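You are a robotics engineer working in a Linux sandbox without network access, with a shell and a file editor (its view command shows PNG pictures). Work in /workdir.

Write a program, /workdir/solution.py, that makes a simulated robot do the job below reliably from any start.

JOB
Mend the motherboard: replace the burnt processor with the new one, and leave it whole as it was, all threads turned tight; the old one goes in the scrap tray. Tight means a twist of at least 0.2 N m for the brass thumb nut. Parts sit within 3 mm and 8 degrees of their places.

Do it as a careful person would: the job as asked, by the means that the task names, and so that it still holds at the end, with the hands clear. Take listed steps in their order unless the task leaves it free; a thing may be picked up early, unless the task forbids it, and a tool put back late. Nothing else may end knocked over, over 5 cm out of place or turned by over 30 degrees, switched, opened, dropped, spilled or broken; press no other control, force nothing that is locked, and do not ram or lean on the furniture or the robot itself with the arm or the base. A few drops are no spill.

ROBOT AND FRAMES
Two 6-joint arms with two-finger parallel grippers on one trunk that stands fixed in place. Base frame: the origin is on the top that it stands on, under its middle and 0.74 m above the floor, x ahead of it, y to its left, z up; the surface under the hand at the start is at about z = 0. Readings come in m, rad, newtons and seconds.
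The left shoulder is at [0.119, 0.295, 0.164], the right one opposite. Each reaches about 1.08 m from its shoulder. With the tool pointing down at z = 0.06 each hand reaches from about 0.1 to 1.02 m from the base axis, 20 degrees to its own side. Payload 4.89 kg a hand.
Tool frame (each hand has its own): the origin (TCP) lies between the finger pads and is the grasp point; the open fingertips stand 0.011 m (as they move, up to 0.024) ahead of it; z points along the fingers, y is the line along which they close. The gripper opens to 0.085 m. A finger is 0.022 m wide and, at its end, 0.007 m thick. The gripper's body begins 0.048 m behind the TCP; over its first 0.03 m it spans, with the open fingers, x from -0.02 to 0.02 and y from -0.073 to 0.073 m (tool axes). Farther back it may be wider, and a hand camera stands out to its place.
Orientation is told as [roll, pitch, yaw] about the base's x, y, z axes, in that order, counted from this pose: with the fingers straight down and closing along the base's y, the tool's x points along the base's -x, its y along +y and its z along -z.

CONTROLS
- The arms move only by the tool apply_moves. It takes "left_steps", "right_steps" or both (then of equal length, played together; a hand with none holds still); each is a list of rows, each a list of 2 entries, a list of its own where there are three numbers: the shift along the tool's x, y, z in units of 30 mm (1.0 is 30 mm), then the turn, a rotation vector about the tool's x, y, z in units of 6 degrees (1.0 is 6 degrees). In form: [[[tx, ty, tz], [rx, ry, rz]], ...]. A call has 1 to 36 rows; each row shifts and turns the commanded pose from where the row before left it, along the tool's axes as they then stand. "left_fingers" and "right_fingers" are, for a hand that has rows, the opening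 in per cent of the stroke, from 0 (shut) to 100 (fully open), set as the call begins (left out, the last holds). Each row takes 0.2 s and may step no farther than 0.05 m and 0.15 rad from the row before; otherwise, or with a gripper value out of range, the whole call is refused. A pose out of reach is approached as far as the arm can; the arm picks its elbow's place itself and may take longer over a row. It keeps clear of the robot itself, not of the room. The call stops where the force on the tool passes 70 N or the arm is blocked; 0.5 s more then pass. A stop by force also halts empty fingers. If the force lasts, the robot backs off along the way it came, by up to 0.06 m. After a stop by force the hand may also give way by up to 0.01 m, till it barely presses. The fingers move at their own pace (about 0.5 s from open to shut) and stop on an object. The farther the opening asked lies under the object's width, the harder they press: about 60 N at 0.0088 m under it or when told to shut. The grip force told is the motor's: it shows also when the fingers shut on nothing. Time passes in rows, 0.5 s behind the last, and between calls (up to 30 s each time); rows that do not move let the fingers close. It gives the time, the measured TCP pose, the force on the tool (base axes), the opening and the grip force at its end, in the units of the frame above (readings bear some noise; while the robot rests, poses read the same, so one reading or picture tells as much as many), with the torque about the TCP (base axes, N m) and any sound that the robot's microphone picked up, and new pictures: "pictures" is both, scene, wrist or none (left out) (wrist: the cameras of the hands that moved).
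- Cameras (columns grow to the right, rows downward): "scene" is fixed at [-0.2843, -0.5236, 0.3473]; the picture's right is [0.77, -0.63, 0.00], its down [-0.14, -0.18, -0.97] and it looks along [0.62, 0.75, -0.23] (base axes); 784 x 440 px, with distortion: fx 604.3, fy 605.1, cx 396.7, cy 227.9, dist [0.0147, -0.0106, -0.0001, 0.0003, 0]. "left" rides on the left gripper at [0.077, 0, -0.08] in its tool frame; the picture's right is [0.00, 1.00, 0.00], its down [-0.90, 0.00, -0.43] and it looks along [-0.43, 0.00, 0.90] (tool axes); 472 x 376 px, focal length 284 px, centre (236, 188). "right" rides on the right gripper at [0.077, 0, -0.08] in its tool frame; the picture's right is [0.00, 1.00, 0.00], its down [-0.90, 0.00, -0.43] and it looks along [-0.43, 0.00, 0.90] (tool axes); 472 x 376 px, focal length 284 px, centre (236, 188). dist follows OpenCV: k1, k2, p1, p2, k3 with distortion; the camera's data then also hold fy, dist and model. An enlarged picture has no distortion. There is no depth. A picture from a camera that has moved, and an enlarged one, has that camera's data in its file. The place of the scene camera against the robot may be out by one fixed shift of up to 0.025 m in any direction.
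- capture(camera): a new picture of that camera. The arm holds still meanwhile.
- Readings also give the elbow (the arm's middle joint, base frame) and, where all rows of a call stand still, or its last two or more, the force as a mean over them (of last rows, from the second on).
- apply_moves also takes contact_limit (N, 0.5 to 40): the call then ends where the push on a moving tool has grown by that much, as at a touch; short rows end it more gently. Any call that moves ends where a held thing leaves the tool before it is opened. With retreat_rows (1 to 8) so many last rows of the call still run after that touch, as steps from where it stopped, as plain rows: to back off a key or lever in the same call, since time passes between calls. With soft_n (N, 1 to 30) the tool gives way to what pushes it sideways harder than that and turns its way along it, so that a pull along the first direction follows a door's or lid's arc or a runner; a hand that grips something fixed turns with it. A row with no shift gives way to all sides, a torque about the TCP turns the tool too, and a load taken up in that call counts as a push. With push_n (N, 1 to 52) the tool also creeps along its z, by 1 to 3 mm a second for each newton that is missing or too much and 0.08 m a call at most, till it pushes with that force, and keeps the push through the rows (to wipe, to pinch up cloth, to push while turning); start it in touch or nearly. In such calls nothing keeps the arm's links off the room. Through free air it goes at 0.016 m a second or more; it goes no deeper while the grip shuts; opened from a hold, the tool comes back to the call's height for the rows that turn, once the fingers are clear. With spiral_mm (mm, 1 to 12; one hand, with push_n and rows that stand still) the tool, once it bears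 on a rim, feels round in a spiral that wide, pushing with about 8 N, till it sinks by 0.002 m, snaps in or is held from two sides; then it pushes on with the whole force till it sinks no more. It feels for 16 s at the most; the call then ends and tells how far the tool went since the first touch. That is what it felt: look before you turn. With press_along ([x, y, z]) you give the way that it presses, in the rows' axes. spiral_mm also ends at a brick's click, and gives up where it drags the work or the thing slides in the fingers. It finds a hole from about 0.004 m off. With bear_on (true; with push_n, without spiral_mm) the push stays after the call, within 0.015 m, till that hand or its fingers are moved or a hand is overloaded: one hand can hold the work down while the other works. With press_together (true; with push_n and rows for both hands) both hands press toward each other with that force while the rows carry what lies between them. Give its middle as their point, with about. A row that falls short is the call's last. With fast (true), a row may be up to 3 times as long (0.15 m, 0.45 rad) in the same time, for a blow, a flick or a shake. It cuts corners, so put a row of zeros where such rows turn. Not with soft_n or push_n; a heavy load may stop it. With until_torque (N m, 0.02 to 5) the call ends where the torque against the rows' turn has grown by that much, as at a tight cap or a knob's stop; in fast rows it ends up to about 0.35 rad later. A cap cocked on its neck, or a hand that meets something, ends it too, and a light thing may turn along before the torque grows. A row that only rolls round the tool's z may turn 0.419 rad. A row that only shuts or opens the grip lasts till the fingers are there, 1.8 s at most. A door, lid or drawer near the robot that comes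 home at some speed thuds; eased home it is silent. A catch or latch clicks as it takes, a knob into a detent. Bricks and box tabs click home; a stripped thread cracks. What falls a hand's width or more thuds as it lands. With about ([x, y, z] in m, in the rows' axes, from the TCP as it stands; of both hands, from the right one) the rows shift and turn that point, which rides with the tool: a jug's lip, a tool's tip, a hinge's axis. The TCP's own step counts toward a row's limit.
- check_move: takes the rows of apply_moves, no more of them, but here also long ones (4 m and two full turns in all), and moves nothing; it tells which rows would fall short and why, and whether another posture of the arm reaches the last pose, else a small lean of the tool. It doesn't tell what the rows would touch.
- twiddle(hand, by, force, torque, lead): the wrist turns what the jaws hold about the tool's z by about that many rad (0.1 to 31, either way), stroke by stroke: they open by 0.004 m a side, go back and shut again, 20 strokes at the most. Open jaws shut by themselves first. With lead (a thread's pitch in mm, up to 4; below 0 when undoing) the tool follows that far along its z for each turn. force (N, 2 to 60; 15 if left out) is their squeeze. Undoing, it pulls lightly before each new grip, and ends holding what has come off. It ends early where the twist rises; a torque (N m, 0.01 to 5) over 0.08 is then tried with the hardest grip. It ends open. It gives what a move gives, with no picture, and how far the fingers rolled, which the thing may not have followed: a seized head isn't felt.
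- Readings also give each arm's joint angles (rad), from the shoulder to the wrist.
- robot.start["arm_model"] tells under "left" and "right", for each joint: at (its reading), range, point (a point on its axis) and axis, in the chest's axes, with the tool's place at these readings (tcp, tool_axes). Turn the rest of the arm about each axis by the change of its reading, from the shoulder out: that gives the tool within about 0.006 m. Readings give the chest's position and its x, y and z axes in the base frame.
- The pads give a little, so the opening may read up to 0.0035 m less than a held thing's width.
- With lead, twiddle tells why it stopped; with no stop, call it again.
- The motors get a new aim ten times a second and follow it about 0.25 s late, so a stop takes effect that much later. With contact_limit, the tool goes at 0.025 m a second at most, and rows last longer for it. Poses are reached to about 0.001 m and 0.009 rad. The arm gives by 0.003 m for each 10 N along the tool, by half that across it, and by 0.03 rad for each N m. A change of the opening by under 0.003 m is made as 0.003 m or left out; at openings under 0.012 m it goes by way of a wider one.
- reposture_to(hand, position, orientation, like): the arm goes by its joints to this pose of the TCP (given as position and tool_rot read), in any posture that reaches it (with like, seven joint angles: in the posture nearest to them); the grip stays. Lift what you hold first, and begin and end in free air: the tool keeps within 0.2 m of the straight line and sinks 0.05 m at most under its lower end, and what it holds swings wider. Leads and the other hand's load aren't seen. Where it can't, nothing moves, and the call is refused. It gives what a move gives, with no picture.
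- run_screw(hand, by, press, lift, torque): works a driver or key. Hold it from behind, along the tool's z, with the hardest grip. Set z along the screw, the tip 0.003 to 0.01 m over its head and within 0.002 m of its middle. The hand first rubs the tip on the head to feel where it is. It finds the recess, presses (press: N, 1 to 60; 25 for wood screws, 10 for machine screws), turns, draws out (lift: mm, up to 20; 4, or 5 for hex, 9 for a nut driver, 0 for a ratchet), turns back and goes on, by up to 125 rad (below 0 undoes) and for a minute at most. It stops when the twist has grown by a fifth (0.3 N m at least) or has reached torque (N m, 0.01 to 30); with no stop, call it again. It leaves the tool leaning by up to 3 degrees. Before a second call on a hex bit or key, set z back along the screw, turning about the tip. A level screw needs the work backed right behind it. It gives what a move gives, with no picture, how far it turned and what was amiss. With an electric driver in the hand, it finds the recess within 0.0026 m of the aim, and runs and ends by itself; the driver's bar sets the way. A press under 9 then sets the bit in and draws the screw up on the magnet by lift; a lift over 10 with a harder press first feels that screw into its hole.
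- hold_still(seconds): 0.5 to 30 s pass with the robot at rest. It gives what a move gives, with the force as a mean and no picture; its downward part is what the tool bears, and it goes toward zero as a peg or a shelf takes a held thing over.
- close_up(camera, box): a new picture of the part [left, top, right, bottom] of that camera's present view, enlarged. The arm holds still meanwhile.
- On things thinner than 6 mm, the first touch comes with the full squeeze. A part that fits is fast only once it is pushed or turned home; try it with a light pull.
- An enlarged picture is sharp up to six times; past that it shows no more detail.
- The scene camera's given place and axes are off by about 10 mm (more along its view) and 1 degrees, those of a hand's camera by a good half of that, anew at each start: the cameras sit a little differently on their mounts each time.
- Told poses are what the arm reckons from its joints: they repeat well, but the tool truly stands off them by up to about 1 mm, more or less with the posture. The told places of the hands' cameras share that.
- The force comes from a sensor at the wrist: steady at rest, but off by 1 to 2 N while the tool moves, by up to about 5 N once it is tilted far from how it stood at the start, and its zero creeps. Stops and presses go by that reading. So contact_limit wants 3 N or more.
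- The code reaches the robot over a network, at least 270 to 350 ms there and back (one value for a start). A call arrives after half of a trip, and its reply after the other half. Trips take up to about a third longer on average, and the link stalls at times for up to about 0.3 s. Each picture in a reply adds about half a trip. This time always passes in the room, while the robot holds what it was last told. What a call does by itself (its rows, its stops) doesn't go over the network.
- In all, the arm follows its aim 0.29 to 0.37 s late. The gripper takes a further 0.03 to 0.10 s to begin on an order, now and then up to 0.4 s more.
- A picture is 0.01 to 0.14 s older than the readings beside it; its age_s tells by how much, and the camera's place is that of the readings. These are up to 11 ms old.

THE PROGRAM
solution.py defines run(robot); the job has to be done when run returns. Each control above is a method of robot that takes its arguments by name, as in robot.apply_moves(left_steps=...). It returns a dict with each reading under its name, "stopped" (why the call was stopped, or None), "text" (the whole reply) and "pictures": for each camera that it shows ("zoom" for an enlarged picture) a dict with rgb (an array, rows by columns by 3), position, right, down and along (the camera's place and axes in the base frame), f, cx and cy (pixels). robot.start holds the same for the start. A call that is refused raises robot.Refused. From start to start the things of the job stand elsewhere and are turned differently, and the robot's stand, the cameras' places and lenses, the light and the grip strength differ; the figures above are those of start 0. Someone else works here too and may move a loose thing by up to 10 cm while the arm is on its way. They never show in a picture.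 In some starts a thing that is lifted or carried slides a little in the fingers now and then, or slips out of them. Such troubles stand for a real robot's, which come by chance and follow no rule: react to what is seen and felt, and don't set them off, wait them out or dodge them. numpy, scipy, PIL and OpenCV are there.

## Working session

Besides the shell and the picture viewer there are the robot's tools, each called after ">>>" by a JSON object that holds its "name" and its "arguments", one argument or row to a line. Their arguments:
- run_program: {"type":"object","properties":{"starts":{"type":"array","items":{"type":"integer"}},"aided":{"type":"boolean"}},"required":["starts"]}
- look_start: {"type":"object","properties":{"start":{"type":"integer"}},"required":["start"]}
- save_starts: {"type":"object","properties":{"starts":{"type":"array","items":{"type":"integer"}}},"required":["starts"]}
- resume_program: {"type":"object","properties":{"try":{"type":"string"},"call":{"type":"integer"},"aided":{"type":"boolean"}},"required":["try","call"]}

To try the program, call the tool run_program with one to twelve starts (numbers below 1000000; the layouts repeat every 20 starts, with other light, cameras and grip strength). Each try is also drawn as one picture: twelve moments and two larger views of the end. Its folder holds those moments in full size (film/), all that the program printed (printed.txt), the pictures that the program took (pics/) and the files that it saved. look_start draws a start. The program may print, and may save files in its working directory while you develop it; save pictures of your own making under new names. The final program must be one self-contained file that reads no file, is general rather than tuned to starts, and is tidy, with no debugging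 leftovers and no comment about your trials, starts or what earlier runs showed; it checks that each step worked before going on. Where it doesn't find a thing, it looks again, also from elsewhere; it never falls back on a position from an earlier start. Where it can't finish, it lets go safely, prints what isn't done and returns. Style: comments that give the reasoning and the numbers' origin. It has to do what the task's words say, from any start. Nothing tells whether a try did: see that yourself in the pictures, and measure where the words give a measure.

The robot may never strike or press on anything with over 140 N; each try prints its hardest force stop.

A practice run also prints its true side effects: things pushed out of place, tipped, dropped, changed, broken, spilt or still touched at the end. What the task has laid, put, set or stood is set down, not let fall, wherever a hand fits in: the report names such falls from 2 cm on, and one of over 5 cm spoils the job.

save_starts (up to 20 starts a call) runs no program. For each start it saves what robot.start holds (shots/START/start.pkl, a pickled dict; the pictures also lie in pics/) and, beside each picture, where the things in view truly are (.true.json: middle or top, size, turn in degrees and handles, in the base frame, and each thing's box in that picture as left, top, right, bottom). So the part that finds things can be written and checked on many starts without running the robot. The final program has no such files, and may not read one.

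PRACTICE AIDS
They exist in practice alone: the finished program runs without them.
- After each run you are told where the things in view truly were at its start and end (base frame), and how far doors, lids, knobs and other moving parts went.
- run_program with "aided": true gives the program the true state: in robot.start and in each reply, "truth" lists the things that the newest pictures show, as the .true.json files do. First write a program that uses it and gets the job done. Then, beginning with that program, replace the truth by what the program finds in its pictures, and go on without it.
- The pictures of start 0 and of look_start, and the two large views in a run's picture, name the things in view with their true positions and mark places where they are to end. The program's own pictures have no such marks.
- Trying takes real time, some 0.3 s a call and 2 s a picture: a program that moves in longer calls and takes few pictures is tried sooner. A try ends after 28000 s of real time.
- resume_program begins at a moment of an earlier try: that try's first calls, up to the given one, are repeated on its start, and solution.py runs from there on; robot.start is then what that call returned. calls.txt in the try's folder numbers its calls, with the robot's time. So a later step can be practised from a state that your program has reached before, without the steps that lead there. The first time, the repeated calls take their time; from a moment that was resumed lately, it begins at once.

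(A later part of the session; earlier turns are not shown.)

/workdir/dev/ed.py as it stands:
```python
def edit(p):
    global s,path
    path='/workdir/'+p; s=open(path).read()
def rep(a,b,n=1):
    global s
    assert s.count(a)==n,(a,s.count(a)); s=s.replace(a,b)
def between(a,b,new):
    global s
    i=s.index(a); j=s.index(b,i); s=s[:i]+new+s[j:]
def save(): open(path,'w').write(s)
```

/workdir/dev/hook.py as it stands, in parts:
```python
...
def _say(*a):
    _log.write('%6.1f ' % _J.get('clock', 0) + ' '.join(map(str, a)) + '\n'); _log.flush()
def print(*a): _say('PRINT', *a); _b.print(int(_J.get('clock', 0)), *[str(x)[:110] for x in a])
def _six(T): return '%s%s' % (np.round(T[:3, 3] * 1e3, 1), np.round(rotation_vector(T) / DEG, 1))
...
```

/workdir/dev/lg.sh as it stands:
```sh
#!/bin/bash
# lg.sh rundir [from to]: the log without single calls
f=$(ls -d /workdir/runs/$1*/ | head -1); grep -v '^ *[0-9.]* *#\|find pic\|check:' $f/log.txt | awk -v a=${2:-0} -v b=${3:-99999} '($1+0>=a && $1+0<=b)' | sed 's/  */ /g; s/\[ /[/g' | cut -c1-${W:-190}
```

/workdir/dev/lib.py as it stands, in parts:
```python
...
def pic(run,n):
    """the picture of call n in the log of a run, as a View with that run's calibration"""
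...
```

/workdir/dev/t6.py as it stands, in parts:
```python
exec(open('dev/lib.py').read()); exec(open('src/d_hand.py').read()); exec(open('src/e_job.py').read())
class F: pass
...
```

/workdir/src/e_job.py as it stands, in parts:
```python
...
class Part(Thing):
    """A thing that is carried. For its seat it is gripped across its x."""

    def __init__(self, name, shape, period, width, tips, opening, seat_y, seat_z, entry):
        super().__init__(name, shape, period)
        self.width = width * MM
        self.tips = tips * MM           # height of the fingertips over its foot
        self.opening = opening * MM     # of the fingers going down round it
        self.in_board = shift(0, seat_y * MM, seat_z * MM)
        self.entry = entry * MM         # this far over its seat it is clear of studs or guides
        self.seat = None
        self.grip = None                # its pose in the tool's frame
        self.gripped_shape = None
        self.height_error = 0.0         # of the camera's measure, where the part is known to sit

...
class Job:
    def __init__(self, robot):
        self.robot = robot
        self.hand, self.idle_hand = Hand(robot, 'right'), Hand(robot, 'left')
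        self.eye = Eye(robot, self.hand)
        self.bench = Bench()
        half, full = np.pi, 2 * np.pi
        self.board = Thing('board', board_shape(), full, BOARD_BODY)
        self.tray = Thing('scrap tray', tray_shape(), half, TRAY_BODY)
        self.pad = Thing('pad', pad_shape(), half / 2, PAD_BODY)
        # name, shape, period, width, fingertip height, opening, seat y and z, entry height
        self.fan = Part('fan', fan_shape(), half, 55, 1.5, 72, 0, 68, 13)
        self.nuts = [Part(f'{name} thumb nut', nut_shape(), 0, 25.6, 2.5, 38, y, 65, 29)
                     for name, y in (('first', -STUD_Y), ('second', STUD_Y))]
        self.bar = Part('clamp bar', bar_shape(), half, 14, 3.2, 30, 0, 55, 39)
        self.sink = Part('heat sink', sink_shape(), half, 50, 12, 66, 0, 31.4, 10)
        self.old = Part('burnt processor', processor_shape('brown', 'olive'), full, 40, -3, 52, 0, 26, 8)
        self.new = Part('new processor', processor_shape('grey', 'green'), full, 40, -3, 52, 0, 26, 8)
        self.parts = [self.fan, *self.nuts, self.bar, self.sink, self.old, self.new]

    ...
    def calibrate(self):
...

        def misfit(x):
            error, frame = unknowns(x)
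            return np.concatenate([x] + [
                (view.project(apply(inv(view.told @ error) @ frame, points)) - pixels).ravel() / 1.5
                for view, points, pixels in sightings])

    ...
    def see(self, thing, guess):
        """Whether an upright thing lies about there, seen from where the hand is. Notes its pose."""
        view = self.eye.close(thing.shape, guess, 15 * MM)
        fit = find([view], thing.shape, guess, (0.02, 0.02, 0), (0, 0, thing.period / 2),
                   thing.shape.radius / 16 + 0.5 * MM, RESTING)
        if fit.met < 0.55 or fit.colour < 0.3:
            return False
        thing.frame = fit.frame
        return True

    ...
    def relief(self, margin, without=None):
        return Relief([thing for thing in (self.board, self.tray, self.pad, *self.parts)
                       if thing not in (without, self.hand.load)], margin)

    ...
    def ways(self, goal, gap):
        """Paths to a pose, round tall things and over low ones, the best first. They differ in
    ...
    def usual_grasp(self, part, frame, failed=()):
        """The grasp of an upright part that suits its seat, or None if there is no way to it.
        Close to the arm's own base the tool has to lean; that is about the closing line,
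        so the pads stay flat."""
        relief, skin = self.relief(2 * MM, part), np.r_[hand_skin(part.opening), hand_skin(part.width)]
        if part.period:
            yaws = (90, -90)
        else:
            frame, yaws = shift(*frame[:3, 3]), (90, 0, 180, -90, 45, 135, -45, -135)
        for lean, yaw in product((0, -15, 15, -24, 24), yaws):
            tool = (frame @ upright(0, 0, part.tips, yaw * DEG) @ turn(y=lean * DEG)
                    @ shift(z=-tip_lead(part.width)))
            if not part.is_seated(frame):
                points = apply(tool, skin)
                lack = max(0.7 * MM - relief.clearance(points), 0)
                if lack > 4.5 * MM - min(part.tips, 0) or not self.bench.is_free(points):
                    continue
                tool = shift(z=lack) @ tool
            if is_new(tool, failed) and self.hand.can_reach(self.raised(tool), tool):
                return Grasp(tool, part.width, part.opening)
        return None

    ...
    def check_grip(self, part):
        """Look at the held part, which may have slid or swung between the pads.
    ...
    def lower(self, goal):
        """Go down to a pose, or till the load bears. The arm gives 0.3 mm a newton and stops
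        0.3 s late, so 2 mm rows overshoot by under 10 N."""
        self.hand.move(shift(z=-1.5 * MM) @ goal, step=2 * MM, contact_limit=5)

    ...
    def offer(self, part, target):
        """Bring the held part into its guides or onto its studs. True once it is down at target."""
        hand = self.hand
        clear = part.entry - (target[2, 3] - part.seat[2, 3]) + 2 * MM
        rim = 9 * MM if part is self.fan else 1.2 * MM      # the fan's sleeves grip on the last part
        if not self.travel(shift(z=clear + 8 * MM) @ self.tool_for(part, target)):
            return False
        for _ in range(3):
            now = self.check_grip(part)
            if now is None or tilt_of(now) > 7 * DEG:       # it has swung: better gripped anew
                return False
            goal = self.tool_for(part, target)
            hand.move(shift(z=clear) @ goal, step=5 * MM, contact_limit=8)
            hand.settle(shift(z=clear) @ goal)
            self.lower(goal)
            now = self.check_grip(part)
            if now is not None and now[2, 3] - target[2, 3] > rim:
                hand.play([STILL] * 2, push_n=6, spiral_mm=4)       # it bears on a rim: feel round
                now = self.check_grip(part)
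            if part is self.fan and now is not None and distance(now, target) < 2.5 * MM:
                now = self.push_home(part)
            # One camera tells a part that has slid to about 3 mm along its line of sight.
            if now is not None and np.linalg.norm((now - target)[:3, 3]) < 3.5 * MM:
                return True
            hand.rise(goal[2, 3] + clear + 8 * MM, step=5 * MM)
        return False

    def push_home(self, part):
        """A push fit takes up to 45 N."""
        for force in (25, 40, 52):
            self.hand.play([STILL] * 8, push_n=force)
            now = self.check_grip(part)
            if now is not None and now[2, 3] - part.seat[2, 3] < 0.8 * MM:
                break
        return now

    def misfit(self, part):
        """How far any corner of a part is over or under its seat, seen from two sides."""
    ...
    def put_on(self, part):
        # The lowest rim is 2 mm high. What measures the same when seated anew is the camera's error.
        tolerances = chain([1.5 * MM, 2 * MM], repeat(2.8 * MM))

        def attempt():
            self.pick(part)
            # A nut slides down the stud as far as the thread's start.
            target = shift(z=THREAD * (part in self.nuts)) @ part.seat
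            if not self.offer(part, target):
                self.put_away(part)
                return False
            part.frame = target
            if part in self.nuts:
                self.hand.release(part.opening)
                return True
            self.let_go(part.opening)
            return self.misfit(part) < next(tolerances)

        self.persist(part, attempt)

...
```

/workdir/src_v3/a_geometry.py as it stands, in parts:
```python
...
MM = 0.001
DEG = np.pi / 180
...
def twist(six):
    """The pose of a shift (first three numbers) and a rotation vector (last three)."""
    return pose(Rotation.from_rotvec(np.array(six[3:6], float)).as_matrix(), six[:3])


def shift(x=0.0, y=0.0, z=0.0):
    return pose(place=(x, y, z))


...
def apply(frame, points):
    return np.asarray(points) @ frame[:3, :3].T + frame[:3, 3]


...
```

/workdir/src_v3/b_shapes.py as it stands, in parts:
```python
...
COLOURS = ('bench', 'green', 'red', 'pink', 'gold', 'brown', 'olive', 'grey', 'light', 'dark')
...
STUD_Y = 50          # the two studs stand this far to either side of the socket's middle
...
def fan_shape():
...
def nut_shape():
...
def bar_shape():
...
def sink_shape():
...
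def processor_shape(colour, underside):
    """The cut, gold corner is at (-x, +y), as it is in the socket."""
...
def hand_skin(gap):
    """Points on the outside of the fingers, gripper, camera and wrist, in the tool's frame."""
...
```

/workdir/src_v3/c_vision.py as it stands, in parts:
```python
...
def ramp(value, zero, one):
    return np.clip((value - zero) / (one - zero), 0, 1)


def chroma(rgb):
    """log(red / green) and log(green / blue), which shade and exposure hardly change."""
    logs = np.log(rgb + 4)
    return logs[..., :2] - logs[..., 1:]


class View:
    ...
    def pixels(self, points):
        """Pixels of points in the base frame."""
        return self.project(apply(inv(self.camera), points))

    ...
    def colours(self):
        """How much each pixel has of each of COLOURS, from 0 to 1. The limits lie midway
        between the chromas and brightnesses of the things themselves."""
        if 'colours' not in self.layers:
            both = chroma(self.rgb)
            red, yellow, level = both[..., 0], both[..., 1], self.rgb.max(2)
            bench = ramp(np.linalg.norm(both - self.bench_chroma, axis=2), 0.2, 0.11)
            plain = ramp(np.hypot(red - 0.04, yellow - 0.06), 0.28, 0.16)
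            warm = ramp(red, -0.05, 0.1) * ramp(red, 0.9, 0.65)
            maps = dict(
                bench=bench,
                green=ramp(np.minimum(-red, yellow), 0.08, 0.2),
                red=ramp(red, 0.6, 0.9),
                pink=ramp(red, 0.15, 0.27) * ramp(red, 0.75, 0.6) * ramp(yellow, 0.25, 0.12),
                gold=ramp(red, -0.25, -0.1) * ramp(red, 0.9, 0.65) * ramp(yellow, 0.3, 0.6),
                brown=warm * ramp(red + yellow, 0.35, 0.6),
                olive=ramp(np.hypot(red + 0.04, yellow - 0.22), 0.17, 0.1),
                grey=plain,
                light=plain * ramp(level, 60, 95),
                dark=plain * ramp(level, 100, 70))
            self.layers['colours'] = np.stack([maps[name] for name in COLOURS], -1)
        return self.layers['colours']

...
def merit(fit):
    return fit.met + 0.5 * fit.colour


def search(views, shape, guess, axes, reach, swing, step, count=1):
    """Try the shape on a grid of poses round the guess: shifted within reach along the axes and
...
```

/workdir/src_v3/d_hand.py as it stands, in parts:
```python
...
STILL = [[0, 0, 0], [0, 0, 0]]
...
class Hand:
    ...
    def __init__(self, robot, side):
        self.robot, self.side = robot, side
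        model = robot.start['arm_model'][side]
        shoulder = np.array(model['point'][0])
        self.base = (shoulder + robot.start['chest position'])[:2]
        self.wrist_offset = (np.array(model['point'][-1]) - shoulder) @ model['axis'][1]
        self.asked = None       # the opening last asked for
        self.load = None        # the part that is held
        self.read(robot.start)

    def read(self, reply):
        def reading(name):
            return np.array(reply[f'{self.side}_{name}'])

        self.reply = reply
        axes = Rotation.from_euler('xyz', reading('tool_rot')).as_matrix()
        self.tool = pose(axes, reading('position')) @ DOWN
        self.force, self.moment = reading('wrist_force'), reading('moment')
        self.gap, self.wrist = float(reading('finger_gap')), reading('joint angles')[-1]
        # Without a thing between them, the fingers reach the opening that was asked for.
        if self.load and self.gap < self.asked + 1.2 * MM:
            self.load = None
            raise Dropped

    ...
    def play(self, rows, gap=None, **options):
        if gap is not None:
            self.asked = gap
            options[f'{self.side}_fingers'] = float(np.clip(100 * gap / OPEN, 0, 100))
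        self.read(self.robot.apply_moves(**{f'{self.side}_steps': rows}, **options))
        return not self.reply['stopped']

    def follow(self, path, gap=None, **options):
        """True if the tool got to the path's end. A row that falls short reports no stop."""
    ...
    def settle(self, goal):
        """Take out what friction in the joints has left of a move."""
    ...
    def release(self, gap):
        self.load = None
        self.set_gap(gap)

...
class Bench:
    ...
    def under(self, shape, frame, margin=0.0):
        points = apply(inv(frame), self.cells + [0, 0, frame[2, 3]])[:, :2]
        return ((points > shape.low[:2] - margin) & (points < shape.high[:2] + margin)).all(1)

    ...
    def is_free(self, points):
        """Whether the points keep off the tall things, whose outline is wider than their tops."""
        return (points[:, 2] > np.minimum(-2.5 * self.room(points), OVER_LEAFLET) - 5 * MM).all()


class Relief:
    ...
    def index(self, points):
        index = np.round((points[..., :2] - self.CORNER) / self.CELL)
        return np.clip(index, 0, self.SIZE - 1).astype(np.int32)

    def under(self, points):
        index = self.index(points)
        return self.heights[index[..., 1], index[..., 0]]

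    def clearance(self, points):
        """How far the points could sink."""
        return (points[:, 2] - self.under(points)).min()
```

View /workdir/pics/m.png

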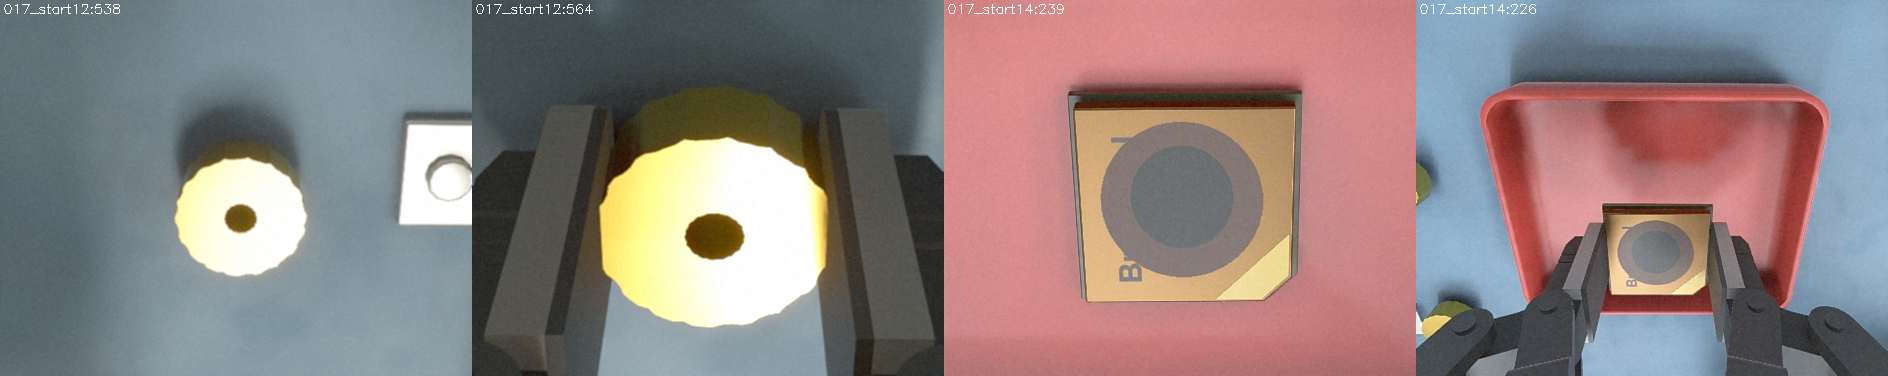

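```bash
cd /workdir && cat > dev/events.py <<'E'
exec(open('/workdir/dev/lib.py').read())
def events(prefix,kind='SIGHT'):
    for d in sorted(glob.glob('/workdir/runs/%s*/'%prefix)):
        run=d.split('/')[-2]; last=None
        for l in open(d+'log.txt'):
            m=re.search(r'find pic (\d+)',l)
            if m: last=int(m[1]); continue
            m=re.search(kind+r' ([a-z ]+?) (True |False )?\[([^]]*)\]\[([^]]*)\]',l)
            if m and last:
                t=np.array(m[3].split(),float)*1e-3; r=np.array(m[4].split(),float)*DEG
                yield run+'/',last,m[1],(m[2] or '').strip(),twist(np.r_[t,r])
E
cat > /tmp/c.py <<'E'
exec(open('/workdir/dev/events.py').read())
sh=processor_shape('brown','olive')
for p in ('015','016','017'):
  for run,n,name,ok,T in events(p):
    if name!='burnt processor' or ok!='True': continue
    v=pic(run[:-1]+'/..' if 0 else run[:-1],n) if run!='015_start1/' and run!='016_start1/' else None
    if v is None: continue
    def col(pts):
        px=np.round(v.pixels(apply(T,pts))).astype(int); px=px[((px>0)&(px<v.size)).all(1)]
        c=v.rgb[px[:,1],px[:,0]]; return np.median(c,0).round(), np.median(chroma(c),0).round(2)
    k=(sh.colours==COLOURS.index('brown'))
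    print(run,n,*col(sh.spots[k&(sh.weights>0)]),' | ',*col(sh.spots[k&(sh.weights<0)]))
E
python3 /tmp/c.py
```

```text
015_start0/ 254 [90. 58. 29.] [0.42 0.63]  |  [33. 49. 39.] [-0.28  0.36]
015_start3/ 230 [70. 44. 20.] [0.43 0.69]  |  [28. 38. 27.] [-0.32  0.41]
015_start3/ 260 [62. 38. 16.] [0.46 0.74]  |  [149.  44.  35.] [1.15 0.2 ]
015_start5/ 238 [60. 39. 20.] [0.4  0.61]  |  [23. 35. 28.] [-0.38  0.32]
015_start6/ 238 [69. 45. 23.] [0.39 0.61]  |  [30. 42. 32.] [-0.34  0.32]
015_start6/ 268 [79. 52. 26.] [0.41 0.63]  |  [175.  57.  50.] [1.07 0.12]
015_start7/ 235 [90. 58. 29.] [0.43 0.64]  |  [43. 57. 43.] [-0.3   0.35]
015_start7/ 287 [88. 55. 27.] [0.44 0.63]  |  [178.  64.  55.] [1.   0.14]
015_start8/ 239 [87. 53. 26.] [0.47 0.66]  |  [39. 46. 34.] [-0.23  0.39]
015_start8/ 270 [88. 53. 24.] [0.48 0.71]  |  [205.  63.  51.] [1.14 0.19]
016_start0/ 246 [95. 61. 31.] [0.42 0.61]  |  [38. 53. 47.] [-0.24  0.34]
016_start10/ 233 [82. 55. 28.] [0.38 0.6 ]  |  [34. 49. 42.] [-0.37  0.31]
016_start10/ 257 [168. 119.  69.] [0.33 0.52]  |  [173.  93.  90.] [0.62 0.04]
016_start2/ 265 [69. 45. 22.] [0.41 0.66]  |  [25. 41. 33.] [-0.41  0.32]
016_start2/ 292 [167. 119.  67.] [0.34 0.53]  |  [159.  75.  69.] [0.7  0.07]
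016_start3/ 217 [73. 46. 21.] [0.43 0.68]  |  [31. 41. 29.] [-0.3  0.4]
016_start3/ 244 [69. 43. 19.] [0.45 0.72]  |  [162.  49.  39.] [1.13 0.19]
016_start5/ 261 [66. 44. 23.] [0.4  0.63]  |  [21. 35. 27.] [-0.39  0.33]
016_start5/ 270 [55. 36. 17.] [0.41 0.66]  |  [22. 44. 28.] [-0.38  0.34]
016_start5/ 328 [47. 29. 12.] [0.44 0.69]  |  [101.  35.  32.] [1.02 0.1 ]
016_start6/ 225 [69. 45. 22.] [0.4  0.63]  |  [29. 44. 35.] [-0.37  0.31]
016_start6/ 247 [68. 44. 22.] [0.4  0.61]  |  [ 91. 120. 141.] [-0.26 -0.16]
017_start11/ 216 [76. 47. 22.] [0.46 0.65]  |  [32. 44. 33.] [-0.26  0.36]
017_start11/ 241 [77. 47. 23.] [0.48 0.65]  |  [184.  56.  46.] [1.15 0.17]
017_start11/ 650 [77. 47. 22.] [0.48 0.67]  |  [180.  55.  45.] [1.15 0.17]
017_start12/ 294 [71. 44. 19.] [0.44 0.73]  |  [28. 41. 29.] [-0.32  0.42]
017_start12/ 319 [92. 58. 27.] [0.44 0.72]  |  [208.  65.  53.] [1.11 0.2 ]
017_start12/ 714 [91. 57. 26.] [0.44 0.69]  |  [204.  64.  51.] [1.12 0.21]
017_start13/ 214 [79. 50. 24.] [0.44 0.62]  |  [32. 48. 36.] [-0.27  0.33]
017_start13/ 239 [94. 59. 30.] [0.45 0.62]  |  [202.  64.  55.] [1.11 0.14]
017_start13/ 626 [82. 51. 25.] [0.46 0.64]  |  [178.  55.  48.] [1.12 0.14]
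017_start14/ 214 [76. 52. 30.] [0.35 0.55]  |  [30. 51. 41.] [-0.38  0.24]
017_start14/ 239 [184. 137.  83.] [0.28 0.46]  |  [188. 104. 105.] [ 0.6  -0.01]
017_start14/ 604 [180. 134.  83.] [0.29 0.46]  |  [189. 103. 103.] [ 0.6  -0.01]
```

```bash
cd /workdir && grep -h 'HELD.*nut' runs/01[57]*/log.txt | sed 's/  */ /g; s/.*middle//' | awk '{print}' | grep -E ' 7[0-9]\.[0-9]?\]| 8[0-9]\.[0-9]?\]' | cut -c1-120 | head -20; python3 - <<'E'
exec(open('/workdir/dev/ed.py').read())
edit('src/c_vision.py')
rep("""            warm = ramp(red, -0.05, 0.1) * ramp(red, 0.9, 0.65)
""","""            brass = ramp(red, -0.25, -0.1) * ramp(red, 0.9, 0.65) * ramp(yellow, 0.3, 0.6)
            glare = ramp(self.rgb[..., 1], 225, 245)        # a lamp's image in metal has no colour
""")
rep("red=ramp(red, 0.6, 0.9),","red=ramp(red, 0.5, 0.75),")
rep("gold=ramp(red, -0.25, -0.1) * ramp(red, 0.9, 0.65) * ramp(yellow, 0.3, 0.6),","gold=np.maximum(brass, 0.5 * glare),")
rep("brown=warm * ramp(red + yellow, 0.35, 0.6),","brown=ramp(red, 0, 0.15) * ramp(red, 0.9, 0.65) * ramp(yellow, 0.15, 0.35),")
save()
edit('src/d_hand.py')
rep("""        self.load = None        # the part that is held
""","""        self.load = None        # the part that is held
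        self.snapped = False    # a push fit has been heard to go home
""")
rep("""        # Without a thing between them,""","""        self.snapped |= any('snap' in line for line in reply['text'].splitlines() if 'heard' in line)
        # Without a thing between them,""")
save()
edit('src/e_job.py')
rep("seat_y, seat_z, entry):","seat_y, seat_z, entry, slack):")
rep("""        self.seat = None
""","""        self.slack = slack * MM         # seen higher than this over its seat, it stands on a rim
        self.seat = None
""")
between("        # name, shape, period, width,","        self.parts = [","""        # name, shape, period, width, fingertip height, opening, seat y and z, entry height, slack
        self.fan = Part('fan', fan_shape(), half, 55, 1.5, 72, 0, 68, 13, 1.5)
        self.nuts = [Part(f'{name} thumb nut', nut_shape(), 0, 25.6, 2.5, 38, y, 65, 29, 1.5)
                     for name, y in (('first', -STUD_Y), ('second', STUD_Y))]
        self.bar = Part('clamp bar', bar_shape(), half, 14, 3.2, 30, 0, 55.7, 39, 2.5)
        self.sink = Part('heat sink', sink_shape(), half, 50, 12, 66, 0, 31.8, 10, 1.5)
        self.old, self.new = (
            Part(f'{name} processor', processor_shape(*colours), full, 40, -3, 52, 0, 26, 8, 1.2)
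            for name, *colours in (('burnt', 'brown', 'olive'), ('new', 'grey', 'green')))
""")
rep("if fit.met < 0.55 or fit.colour < 0.3:","if fit.met < 0.55 or merit(fit) < 0.7:")
rep("""        relief, skin = self.relief(2 * MM, part), np.r_[hand_skin(part.opening), hand_skin(part.width)]
""","""        checks = [(self.relief(margin, part), hand_skin(gap))
                  for margin, gap in ((2 * MM, part.opening), (0, part.width))]
""")
rep("""                points = apply(tool, skin)
                lack = max(0.7 * MM - relief.clearance(points), 0)
                if lack > 4.5 * MM - min(part.tips, 0) or not self.bench.is_free(points):
""","""                lack = max(0, *(0.7 * MM - relief.clearance(apply(tool, skin)) for relief, skin in checks))
                if lack > 4.5 * MM - min(part.tips, 0) or not self.bench.is_free(apply(tool, checks[0][1])):
""")
rep("rim = 9 * MM if part is self.fan else 1.2 * MM      # the fan's sleeves grip on the last part","rim = 9 * MM if part is self.fan else part.slack        # the fan's sleeves grip before it is down")
rep("""            hand.settle(shift(z=clear) @ goal)
            self.lower(goal)
""","""            hand.settle(shift(z=clear) @ goal)
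            hand.snapped = False
            self.lower(goal)
""")
between("    def push_home(self, part):","    def misfit(",'''    def push_home(self, part):
        """A push fit takes up to 45 N. It goes home by only 1.2 mm, so the ear tells it best."""
        for force in (25, 40, 52):
            if not self.hand.snapped:
                self.hand.play([STILL] * 8, push_n=force)
        return self.check_grip(part)

''')
rep("""        # The lowest rim is 2 mm high. What measures the same when seated anew is the camera's error.
        tolerances = chain([1.5 * MM, 2 * MM], repeat(2.8 * MM))
""","""        # What still measures high when it has been seated anew is likely the camera's error.
        tolerances = (part.slack + extra * MM for extra in chain([0.2, 0.6], repeat(1.5)))
""")
save()
E
cat > dev/drops.py <<'E'
# drop what is carried, at random places on the way
_drop = {'count': {}, 'P': 0.5, 'MAX': 2}
_travel = Job.travel
def _travel2(self, goal, gap=None):
    hand, part = self.hand, self.hand.load
    rng = _drop.setdefault('rng', np.random.default_rng(_J['start'] + 1000 * _drop.get('SALT', 0)))
    if part and _drop['count'].get(part.name, 0) < _drop['MAX'] and rng.random() < _drop['P']:
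        path = next(filter(hand.can_follow, self.ways(goal, None)), None)
        if path is not None:
            _drop['count'][part.name] = _drop['count'].get(part.name, 0) + 1
            near = [k for k, T in enumerate(path) if self.relief(0.01).under(T[:3, 3]) > 0]
            k = rng.choice(near) if near and rng.random() < 0.7 else rng.integers(len(path))
            hand.follow(path[:k + 1]); _say('  PRINT DROP', part.name, _six(hand.tool @ part.grip))
            hand.release(hand.gap + 0.006); raise Dropped
    return _travel(self, goal, gap)
Job.travel = _travel2
E
dev/build.sh && python3 dev/mock.py 0 && dev/build.sh dev/drops.py
```

```text
 [164.9 0.8 77.9][ 1.2 0.1 -0.1] T [ 340 -380 8] y71.0 t0 [165 0 79] y61.0 t0
 [165.3 -99.8 78.6][0.1 0. 0.1] T [ 440 -280 8] y71.0 t0 [ 165 -100 79] y54.0 t0
 [165.5 0.5 78.3][ 0.3 -0.1 0.1] T [165 0 79] y72.0 t0 [ 165 -100 73] y-132.0 t0
 [165.2 0.2 78.7][ 0.3 -0.1 -0.2] T [ 270 -111 8] y70.0 t0 [165 0 79] y63.0 t0
 [165.4 100.8 78.5][ 0.3 0. -0.1] T [165 100 79] y73.0 t0 [165 0 73] y-126.0 t0
 [164.8 0.1 79.1][0. 0.1 0.1] T [271 210 8] y75.0 t0 [165 0 79] y63.0 t0
 [164.8 100.6 78.9][-0.1 -0.4 0. ] T [165 100 79] y75.0 t0 [165 0 74] y-66.0 t0
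 [164.8 100.3 78.7][-0.2 0.2 0.1] T [165 100 79] y24.0 t0 [165 0 73] y-165.0 t0
 [164.9 0.1 78.8][-0.1 0.3 0. ] T [270 199 8] y70.0 t0 [165 0 79] y71.0 t0
 [165.2 100.1 78.9][-0.1 -0.1 0.1] T [165 100 79] y71.0 t0 [165 0 74] y-15.0 t0
 [165.2 0.7 79.1][0.2 0.2 0.1] T [ 260 -101 8] y71.0 t0 [165 0 79] y63.0 t0
 [164.9 100.7 78.9][ 0.1 -0.1 -0.1] T [165 100 79] y71.0 t0 [165 0 73] y-169.0 t0
1982 solution.py
740 The motherboard is mended.
743 done 743.8000000000139
1998 solution.py
```

>>> {"name": "run_program", "arguments": {
  "starts": [15,16,17,18],
  "aided": true
}}

```text
start 15: the program ran to its end; ended at 1336 s after 794 calls; force stops 0; side effects: none; picture: runs/019_start15/film.png
truly, at the start (base frame, m): new processor middle [0.119, -0.067, 0.019], turned -64.0 degrees; heat sink middle [0.165, 0.15, 0.044], turned -90.0 degrees; clamp bar middle [0.165, 0.15, 0.06], turned -90.0 degrees; brass thumb nut middle [0.165, 0.2, 0.073], turned -90.0 degrees; brass thumb nut middle [0.165, 0.1, 0.073], turned -90.0 degrees; cooling fan middle [0.165, 0.15, 0.083], turned -90.0 degrees; scrap tray inside top [0.25, -0.12, 0.004], turned -90.0 degrees; cooler leaflet middle [0.497, 0.076, 0.133], turned -106.0 degrees
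truly, at the end (base frame, m): new processor middle [0.119, -0.067, 0.019], turned -64.0 degrees; heat sink middle [0.165, 0.15, 0.045], turned -90.0 degrees; clamp bar middle [0.064, 0.001, 0.008], turned -120.0 degrees; brass thumb nut middle [0.21, 0.311, 0.008], turned -54.0 degrees; brass thumb nut middle [0.191, -0.001, 0.008], turned 74.0 degrees; cooling fan middle [0.29, -0.251, 0.015], turned -90.0 degrees; scrap tray inside top [0.25, -0.12, 0.004], turned -90.0 degrees; pink pad middle [0.119, -0.067, 0.008], turned -64.0 degrees; scrap tray middle [0.25, -0.12, 0.013], turned -90.0 degrees; cooler leaflet middle [0.497, 0.076, 0.133], turned -106.0 degrees
334 The second thumb nut has slipped out of the fingers.
336 Looking for the second thumb nut.
383 The second thumb nut has slipped out of the fingers.
385 Looking for the second thumb nut.
473 The clamp bar has slipped out of the fingers.
475 Looking for the clamp bar.
515 Looking for the clamp bar.
567 Looking for the clamp bar.
615 Looking for the clamp bar.
690 Looking for the clamp bar.
740 Looking for the clamp bar.
807 Looking for the clamp bar.
902 Looking for the clamp bar.
1000 Looking for the clamp bar.
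1050 Looking for the clamp bar.
1123 Looking for the clamp bar.
1330 Stopped: cannot reach the clamp bar. Not done: the clamp bar taken off; the heat sink taken off; the burnt pro

start 16: the program ran to its end; ended at 2442 s after 1219 calls; force stops 0; side effects: none; picture: runs/019_start16/film.png
truly, at the start (base frame, m): new processor middle [0.04, -0.11, 0.019], turned -118.0 degrees; heat sink middle [0.165, 0.1, 0.044], turned -90.0 degrees; clamp bar middle [0.165, 0.1, 0.06], turned -90.0 degrees; brass thumb nut middle [0.165, 0.15, 0.073], turned -90.0 degrees; brass thumb nut middle [0.165, 0.05, 0.073], turned -90.0 degrees; cooling fan middle [0.165, 0.1, 0.083], turned -90.0 degrees; scrap tray inside top [0.25, -0.17, 0.004], turned -90.0 degrees; cooler leaflet middle [0.488, 0.101, 0.133], turned -102.0 degrees; scrap tray middle [0.25, -0.17, 0.013], turned -90.0 degrees
truly, at the end (base frame, m): new processor middle [0.165, 0.1, 0.029], turned -90.0 degrees; heat sink middle [0.363, -0.4, 0.013], turned 0.0 degrees; clamp bar middle [0.41, -0.23, 0.005], turned -91.0 degrees; brass thumb nut middle [0.301, 0.279, 0.008], turned 74.0 degrees; brass thumb nut middle [0.311, -0.29, 0.008], turned 51.0 degrees; cooling fan middle [0.191, 0.28, 0.015], turned -90.0 degrees; burnt processor middle [0.25, -0.172, 0.007], turned 180.0 degrees; scrap tray inside top [0.25, -0.17, 0.004], turned -90.0 degrees; scrap tray middle [0.25, -0.17, 0.013], turned -90.0 degrees; cooler leaflet middle [0.488, 0.101, 0.133], turned -102.0 degrees
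185 The first thumb nut has slipped out of the fingers.
187 Looking for the first thumb nut.
461 Looking for the first thumb nut.
595 Looking for the first thumb nut.
658 Looking for the first thumb nut.
710 The first thumb nut has slipped out of the fingers.
712 Looking for the first thumb nut.
733 Looking for the first thumb nut.
807 Looking for the first thumb nut.
869 Looking for the first thumb nut.
920 Looking for the first thumb nut.
1150 The heat sink has slipped out of the fingers.
1152 Looking for the heat sink.
1180 Looking for the heat sink.
1247 Looking for the heat sink.
1303 Looking for the heat sink.
1364 The heat sink has slipped out of the fingers.
1366 Looking for the heat sink.
1395 Looking for the heat sink.
1622 Looking for the heat sink.
1709 Looking for the heat sink.
1766 Looking for the heat sink.
1828 Looking for the heat sink.
1916 Looking for the heat sink.
2043 Looking for the heat sink.
2175 Looking for the heat sink.
2231 Looking for the heat sink.
2289 Looking for the heat sink.
2346 Looking for the heat sink.
2438 Stopped: the heat sink does not get to its place. Not done: the heat sink put on; the clamp bar put on; the fi

start 17: the program ran to its end; ended at 1210 s after 639 calls; force stops 0; side effects: none; picture: runs/019_start17/film.png
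truly, at the start (base frame, m): new processor middle [0.104, 0.0, 0.019], turned -71.0 degrees; heat sink middle [0.165, 0.15, 0.044], turned -90.0 degrees; clamp bar middle [0.165, 0.15, 0.06], turned -90.0 degrees; brass thumb nut middle [0.165, 0.2, 0.073], turned -90.0 degrees; brass thumb nut middle [0.165, 0.1, 0.073], turned -90.0 degrees; cooling fan middle [0.165, 0.15, 0.083], turned -90.0 degrees; scrap tray inside top [0.25, -0.12, 0.004], turned -90.0 degrees; cooler leaflet middle [0.496, 0.034, 0.133], turned -95.0 degrees; scrap tray middle [0.25, -0.12, 0.013], turned -90.0 degrees
truly, at the end (base frame, m): new processor middle [0.104, 0.0, 0.019], turned -71.0 degrees; heat sink middle [0.165, 0.15, 0.044], turned -90.0 degrees; clamp bar middle [0.165, 0.15, 0.06], turned -90.0 degrees; brass thumb nut middle [0.165, 0.2, 0.073], turned -90.0 degrees; brass thumb nut middle [0.2, 0.0, 0.013], turned 10.0 degrees; cooling fan middle [0.13, -0.111, 0.015], turned -90.0 degrees; scrap tray inside top [0.25, -0.12, 0.004], turned -90.0 degrees; pink pad middle [0.104, 0.0, 0.008], turned -71.0 degrees; scrap tray middle [0.25, -0.12, 0.013], turned -90.0 degrees; cooler leaflet middle [0.496, 0.034, 0.133], turned -95.0 degrees
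195 The first thumb nut has slipped out of the fingers.
196 Looking for the first thumb nut.
234 Looking for the first thumb nut.
283 Looking for the first thumb nut.
326 Looking for the first thumb nut.
372 Looking for the first thumb nut.
423 Looking for the first thumb nut.
471 Looking for the first thumb nut.
523 Looking for the first thumb nut.
571 Looking for the first thumb nut.
627 The first thumb nut has slipped out of the fingers.
628 Looking for the first thumb nut.
671 Looking for the first thumb nut.
722 Looking for the first thumb nut.
765 Looking for the first thumb nut.
842 Looking for the first thumb nut.
895 Looking for the first thumb nut.
950 Looking for the first thumb nut.
1001 Looking for the first thumb nut.
1052 Looking for the first thumb nut.
1104 Looking for the first thumb nut.
1155 Looking for the first thumb nut.
1206 Stopped: cannot grip the first thumb nut. Not done: the first thumb nut taken off; the second thumb nut taken

start 18: the program ran to its end; ended at 2139 s after 1156 calls; force stops 22, the hardest at 159 N; side effects: none; picture: runs/019_start18/film.png
truly, at the start (base frame, m): new processor middle [0.042, -0.178, 0.019], turned -125.0 degrees; heat sink middle [0.165, -0.05, 0.044], turned -90.0 degrees; clamp bar middle [0.165, -0.05, 0.06], turned -90.0 degrees; brass thumb nut middle [0.165, 0.0, 0.073], turned -90.0 degrees; brass thumb nut middle [0.165, -0.1, 0.073], turned -90.0 degrees; cooling fan middle [0.165, -0.05, 0.083], turned -90.0 degrees; scrap tray inside top [0.25, -0.32, 0.004], turned -90.0 degrees; cooler leaflet middle [0.452, -0.032, 0.133], turned -81.0 degrees
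truly, at the end (base frame, m): heat sink middle [0.165, -0.05, 0.045], turned -90.0 degrees; clamp bar middle [0.165, -0.049, 0.061], turned -91.0 degrees; brass thumb nut middle [0.211, 0.229, 0.008], turned 70.0 degrees; brass thumb nut middle [0.688, -0.623, 0.013], turned 66.0 degrees; cooling fan middle [0.16, 0.13, 0.015], turned -89.0 degrees; burnt processor middle [0.251, -0.32, 0.007], turned 90.0 degrees; scrap tray inside top [0.25, -0.32, 0.004], turned -90.0 degrees; pink pad middle [0.042, -0.177, 0.008], turned -125.0 degrees; cooler leaflet middle [0.452, -0.032, 0.133], turned -81.0 degrees
83 The fan has slipped out of the fingers.
85 Looking for the fan.
139 The fan has slipped out of the fingers.
141 Looking for the fan.
450 The clamp bar has slipped out of the fingers.
452 Looking for the clamp bar.
480 Looking for the clamp bar.
551 Looking for the clamp bar.
606 The clamp bar has slipped out of the fingers.
607 Looking for the clamp bar.
665 The clamp bar has slipped out of the fingers.
667 Looking for the clamp bar.
757 The heat sink has slipped out of the fingers.
759 Looking for the heat sink.
870 Looking for the burnt processor.
985 The new processor has slipped out of the fingers.
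987 Looking for the new processor.
1269 The first thumb nut has slipped out of the fingers.
1270 Looking for the first thumb nut.
1616 Looking for the first thumb nut.
2135 Stopped: cannot find the first thumb nut. Not done: the first thumb nut screwed on; the second thumb nut screw
```

```bash
cd /workdir && dev/lg.sh 019_start18 1255 2140 | cut -c1-200 | head -90; grep -n 'force on the tool\|force' runs/019_start18/log.txt | grep -v "'force'" | sed 's/  */ /g' | cut -c1-300 | head -8
```

```text
1260.1 GRIP first thumb nut [245.6 -211. 0.1][0. -0. -0.4] in tool [-1. -0. 26.4] T [211 229 8] y70.0 t0 [246 -212 8] y75.0 t0
1262.6 OFFER first thumb nut
1267.3 PRINT DROP first thumb nut [169.3 -116.1 106.8][0.2 -0.3 0. ]
1269.3 PRINT The first thumb nut has slipped out of the fingers.
1270.9 PICK first thumb nut
1270.9 LOCATE first thumb nut
1270.9 PRINT Looking for the first thumb nut.
1274.4 SUSPECTS pic 724 [[207, 198, 25]] T [211 229 8] y70.0 t0 [688 -623 13] y66.0 t111
1298.5 INSPECT first thumb nut False at [207. 198. 25.] pic 736 mid [210.2 229.4 8.1] tilt 1 col 1.00 met 0.84 t 4 T [211 229 8] y70.0 t0 [688 -623 13] y66.0 t111
1326.0 INSPECT first thumb nut False at [169. -116. 30.] pic 748 mid [154.1 -129.7 19. ] tilt 92 col 0.25 met 0.57 t 4 T [211 229 8] y70.0 t0 [688 -623 13] y66.0 t111
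1336.6 SUSPECTS pic 752 [] T [211 229 8] y70.0 t0 [688 -623 13] y66.0 t111
1343.8 SUSPECTS pic 756 [[206, 204, 25]] T [211 229 8] y70.0 t0 [688 -623 13] y66.0 t111
1352.7 SUSPECTS pic 760 [[267, -331, 0]] T [211 229 8] y70.0 t0 [688 -623 13] y66.0 t111
1371.0 INSPECT first thumb nut False at [267. -331. 0.] pic 772 mid [264.3 -326.8 2.8] tilt 75 col 0.62 met 0.35 t 4 T [211 229 8] y70.0 t0 [688 -623 13] y66.0 t111
1384.5 SUSPECTS pic 776 [] T [211 229 8] y70.0 t0 [688 -623 13] y66.0 t111
1397.4 SUSPECTS pic 781 [[266, -336, 0], [291, -335, 25]] T [211 229 8] y70.0 t0 [688 -623 13] y66.0 t111
1417.6 INSPECT first thumb nut False at [291. -335. 25.] pic 793 mid [264.1 -327.5 0.7] tilt 76 col 0.62 met 0.39 t 5 T [211 229 8] y70.0 t0 [688 -623 13] y66.0 t111
1437.4 SUSPECTS pic 800 [] T [211 229 8] y70.0 t0 [688 -623 13] y66.0 t111
1450.3 SUSPECTS pic 805 [[268, -336, 0], [274, -355, 25]] T [211 229 8] y70.0 t0 [688 -623 13] y66.0 t111
1469.3 INSPECT first thumb nut False at [274. -355. 25.] pic 817 mid [263.9 -327. 2.2] tilt 73 col 0.59 met 0.37 t 4 T [211 229 8] y70.0 t0 [688 -623 13] y66.0 t111
1482.2 SUSPECTS pic 821 [[688, -614, 0]] T [211 229 8] y70.0 t0 [688 -623 13] y66.0 t111
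1487.9 PRINT no way to [687.9 -613.7 320. ][0. 0. 90.]
1493.5 PRINT no way to [687.9 -613.7 320. ][0. 0. -30.]
1497.3 PRINT no way to [687.9 -613.7 320. ][0. 0. 180.]
1500.3 PRINT no way to [687.9 -613.7 320. ][0. 0. -90.]
1504.7 PRINT no way to [687.9 -613.7 320. ][0. 0. 30.]
1508.4 PRINT no way to [687.9 -613.7 320. ][0. 0. 135.]
1508.4 INSPECT first thumb nut False at [688. -614. -0.] pic 817 mid [263.9 -327. 2.2] tilt 73 col 0.59 met 0.37 t 4 T [211 229 8] y70.0 t0 [688 -623 13] y66.0 t111
1517.5 PRINT no way to [150. -100. 250.][0. 0. 0.]
1522.2 SUSPECTS pic 846 [[262, -324, 0], [256, -300, 25]] T [211 229 8] y70.0 t0 [688 -623 13] y66.0 t111
1542.2 INSPECT first thumb nut False at [262. -324. -0.] pic 858 mid [264.8 -325.1 3.7] tilt 80 col 0.59 met 0.38 t 5 T [211 229 8] y70.0 t0 [688 -623 13] y66.0 t111
1567.9 INSPECT first thumb nut False at [256. -300. 25.] pic 870 mid [263.2 -316.6 1. ] tilt 96 col 0.57 met 0.39 t 5 T [211 229 8] y70.0 t0 [688 -623 13] y66.0 t111
1597.6 INSPECT first thumb nut True at [169. -116. 30.] pic 882 mid [154. -129.6 18.5] tilt 92 col 0.38 met 0.55 t 5 T [211 229 8] y70.0 t0 [688 -623 13] y66.0 t111
1597.6 SET_RIGHT first thumb nut
1597.6 DRAG_OUT first thumb nut
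1616.8 LOCATE first thumb nut
1616.8 PRINT Looking for the first thumb nut.
1621.1 SUSPECTS pic 892 [[130, -16, 0], [94, 3, 0], [104, -18, 25]] T [211 229 8] y70.0 t0 [688 -623 13] y66.0 t111
1644.1 INSPECT first thumb nut False at [130. -16. -0.] pic 904 mid [129.5 -11.7 4.4] tilt 73 col 0.35 met 0.35 t 5 T [211 229 8] y70.0 t0 [688 -623 13] y66.0 t111
1678.4 INSPECT first thumb nut False at [94. 3. 0.] pic 932 mid [125.2 -12.4 5.8] tilt 97 col 0.49 met 0.37 t 5 T [211 229 8] y70.0 t0 [688 -623 13] y66.0 t111
1706.2 INSPECT first thumb nut False at [104. -18. 25.] pic 944 mid [128.8 -14. 3.9] tilt 78 col 0.42 met 0.39 t 5 T [211 229 8] y70.0 t0 [688 -623 13] y66.0 t111
1733.2 INSPECT first thumb nut False at [148. -159. 19.] pic 956 mid [154.5 -129.1 19.2] tilt 89 col 0.28 met 0.59 t 5 T [211 229 8] y70.0 t0 [688 -623 13] y66.0 t111
1744.5 SUSPECTS pic 960 [[207, 206, 25], [97, -1, 0]] T [211 229 8] y70.0 t0 [688 -623 13] y66.0 t111
1768.0 INSPECT first thumb nut False at [207. 206. 25.] pic 972 mid [210.2 229.7 7.8] tilt 1 col 0.99 met 0.82 t 4 T [211 229 8] y70.0 t0 [688 -623 13] y66.0 t111
1780.9 SUSPECTS pic 976 [[268, -333, 0]] T [211 229 8] y70.0 t0 [688 -623 13] y66.0 t111
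1799.5 INSPECT first thumb nut False at [268. -333. -0.] pic 988 mid [263.3 -319.2 -5.5] tilt 100 col 0.59 met 0.38 t 5 T [211 229 8] y70.0 t0 [688 -623 13] y66.0 t111
1812.9 SUSPECTS pic 992 [] T [211 229 8] y70.0 t0 [688 -623 13] y66.0 t111
1823.5 SUSPECTS pic 996 [[274, -353, 25], [267, -332, 0]] T [211 229 8] y70.0 t0 [688 -623 13] y66.0 t111
1843.0 INSPECT first thumb nut False at [274. -353. 25.] pic 1008 mid [264.1 -329. -1.6] tilt 68 col 0.68 met 0.33 t 5 T [211 229 8] y70.0 t0 [688 -623 13] y66.0 t111
1856.3 SUSPECTS pic 1012 [[266, -335, 0], [285, -342, 25]] T [211 229 8] y70.0 t0 [688 -623 13] y66.0 t111
1869.5 SUSPECTS pic 1017 [] T [211 229 8] y70.0 t0 [688 -623 13] y66.0 t111
1882.9 SUSPECTS pic 1022 [[693, -622, 0], [673, -612, 25]] T [211 229 8] y70.0 t0 [688 -623 13] y66.0 t111
1889.1 PRINT no way to [693.1 -621.5 320. ][0. 0. 90.]
1892.7 PRINT no way to [693.1 -621.5 320. ][0. 0. -30.]
1898.4 PRINT no way to [693.1 -621.5 320. ][0. 0. 180.]
1901.5 PRINT no way to [693.1 -621.5 320. ][0. 0. -90.]
1905.9 PRINT no way to [693.1 -621.5 320. ][0. 0. 30.]
1909.7 PRINT no way to [693.1 -621.5 320. ][0. 0. 135.]
1909.7 INSPECT first thumb nut False at [693. -622. -0.] pic 1008 mid [264.1 -329. -1.6] tilt 68 col 0.68 met 0.33 t 5 T [211 229 8] y70.0 t0 [688 -623 13] y66.0 t111
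1912.9 PRINT no way to [673.2 -611.6 320. ][0. 0. 90.]
1918.7 PRINT no way to [673.2 -611.6 320. ][0. 0. -30.]
1921.0 PRINT no way to [673.2 -611.6 320. ][0. 0. 180.]
1924.4 PRINT no way to [673.2 -611.6 320. ][0. 0. -90.]
1929.2 PRINT no way to [673.2 -611.6 320. ][0. 0. 30.]
1932.9 PRINT no way to [673.2 -611.6 320. ][0. 0. 135.]
1932.9 INSPECT first thumb nut False at [673. -612. 25.] pic 1008 mid [264.1 -329. -1.6] tilt 68 col 0.68 met 0.33 t 5 T [211 229 8] y70.0 t0 [688 -623 13] y66.0 t111
1940.8 PRINT no way to [150. -150. 250.][0. 0. 0.]
1945.8 SUSPECTS pic 1065 [[200, 209, 25], [126, -19, 0]] T [211 229 8] y70.0 t0 [688 -623 13] y66.0 t111
1969.7 INSPECT first thumb nut False at [200. 209. 25.] pic 1077 mid [210.1 229.7 7.7] tilt 1 col 1.00 met 0.83 t 5 T [211 229 8] y70.0 t0 [688 -623 13] y66.0 t111
1996.9 INSPECT first thumb nut False at [126. -19. -0.] pic 1089 mid [127.9 -13.2 3.7] tilt 73 col 0.37 met 0.42 t 5 T [211 229 8] y70.0 t0 [688 -623 13] y66.0 t111
2024.5 INSPECT first thumb nut False at [148. -159. 19.] pic 1101 mid [127.3 -129.1 18.5] tilt 89 col 0.12 met 0.58 t 5 T [211 229 8] y70.0 t0 [688 -623 13] y66.0 t111
2037.6 SUSPECTS pic 1105 [[264, -325, 25]] T [211 229 8] y70.0 t0 [688 -623 13] y66.0 t111
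2057.5 INSPECT first thumb nut False at [264. -325. 25.] pic 1117 mid [262.8 -315. 1.8] tilt 99 col 0.54 met 0.42 t 5 T [211 229 8] y70.0 t0 [688 -623 13] y66.0 t111
2069.9 SUSPECTS pic 1121 [] T [211 229 8] y70.0 t0 [688 -623 13] y66.0 t111
2080.0 SUSPECTS pic 1125 [[660, -611, 25], [259, -338, 0]] T [211 229 8] y70.0 t0 [688 -623 13] y66.0 t111
2087.6 PRINT no way to [659.9 -610.7 320. ][0. 0. 90.]
2094.0 PRINT no way to [659.9 -610.7 320. ][0. 0. -30.]
2097.4 PRINT no way to [659.9 -610.7 320. ][0. 0. 180.]
2100.8 PRINT no way to [659.9 -610.7 320. ][0. 0. -90.]
2107.3 PRINT no way to [659.9 -610.7 320. ][0. 0. 30.]
2110.5 PRINT no way to [659.9 -610.7 320. ][0. 0. 135.]
2110.5 INSPECT first thumb nut False at [660. -611. 25.] pic 1117 mid [262.8 -315. 1.8] tilt 99 col 0.54 met 0.42 t 5 T [211 229 8] y70.0 t0 [688 -623 13] y66.0 t111
2116.9 PRINT no way to [500. -350. 250.][0. 0. 0.]
2128.0 SUSPECTS pic 1151 [] T [211 229 8] y70.0 t0 [688 -623 13] y66.0 t111
2135.2 PRINT no way to [500. -500. 250.][0. 0. 0.]
2135.2 PRINT Stopped: cannot find the first thumb nut. Not done: the first thumb nut screwed on; the second thumb nut screwed on; the thumb nuts turned tight; the fan pushed on; the scrap tr
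2135.2 WITHDRAW 
131: 195.4 #119 apply 11 {'contact_limit': 5} [159.6 130.2 21.8] [-0.1 0.1 91.1] F [-1.0, 0.6, 0.3] Mz 0.02 gap 55.2 39.4 >> stopped in row 11 (right hand): the force on the tool changed by as much as was asked; the commanded pose now lies on the row's line, as far along as the tool got
188: 304.9 #169 apply 11 {'contact_limit': 5} [ 239.7 -201. 26.9] [-0.1 -0.3 90.1] F [0.4, 0.2, 0.2] Mz 0.03 gap 25.5 39.8 >> stopped in row 11 (right hand): the force on the tool changed by as much as was asked; the commanded pose now lies on the row's line, as far along as the tool got
321: 547.9 #296 apply 12 {'contact_limit': 5} [ 370.4 -408.6 27.7] [ 0. 12.4 76.3] F [1.1, -0.9, 1.0] Mz -0.01 gap 14.1 41.4 >> stopped in row 12 (right hand): the force on the tool changed by as much as was asked; the commanded pose now lies on the row's line, as far along as the tool got
419: 726.9 #395 apply 11 {'contact_limit': 5} [ 380.5 -369.4 27.5] [-0.3 -0.2 79.4] F [0.1, 0.5, 0.1] Mz 0.01 gap 14.1 43.6 >> stopped in row 11 (right hand): the force on the tool changed by as much as was asked; the commanded pose now lies on the row's line, as far along as the tool got
481: 833.4 #451 apply 11 {'contact_limit': 5} [ 340.3 -490.6 32.9] [ -0.3 -0.1 174.4] F [1.2, 0.3, 1.9] Mz 0.01 gap 50.1 41.8 >> stopped in row 11 (right hand): the force on the tool changed by as much as was asked; the commanded pose now lies on the row's line, as far along as the tool got
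504: 867.3 #471 apply 7 {'contact_limit': 5} [165.3 -49.4 71.5] [ 0.2 0.3 -0.3] F [0.7, -0.4, 1.0] Mz 0.0 gap 51.9 0.0 >> stopped in row 2 (right hand): the force on the tool changed by as much as was asked; the commanded pose now lies on the row's line, as far along as the tool got
701:1182.7 #662 apply 22 {'contact_limit': 5} [165. -49.9 83.2] [-0.1 0. 90.2] F [0.5, -0.3, 1.1] Mz 0.0 gap 14.1 40.5 >> stopped in row 22 (right hand): the force on the tool changed by as much as was asked; the commanded pose now lies on the row's line, as far along as the tool got
736:1229.3 #693 apply 23 {'contact_limit': 5} [164.2 -50. 84.9] [-1.7 -1.2 90.3] F [0.6, -1.0, 1.9] Mz 0.01 gap 14.1 39.0 >> stopped in row 23 (right hand): the force on the tool changed by as much as was asked; the commanded pose now lies on the row's line, as far along as the tool got
```

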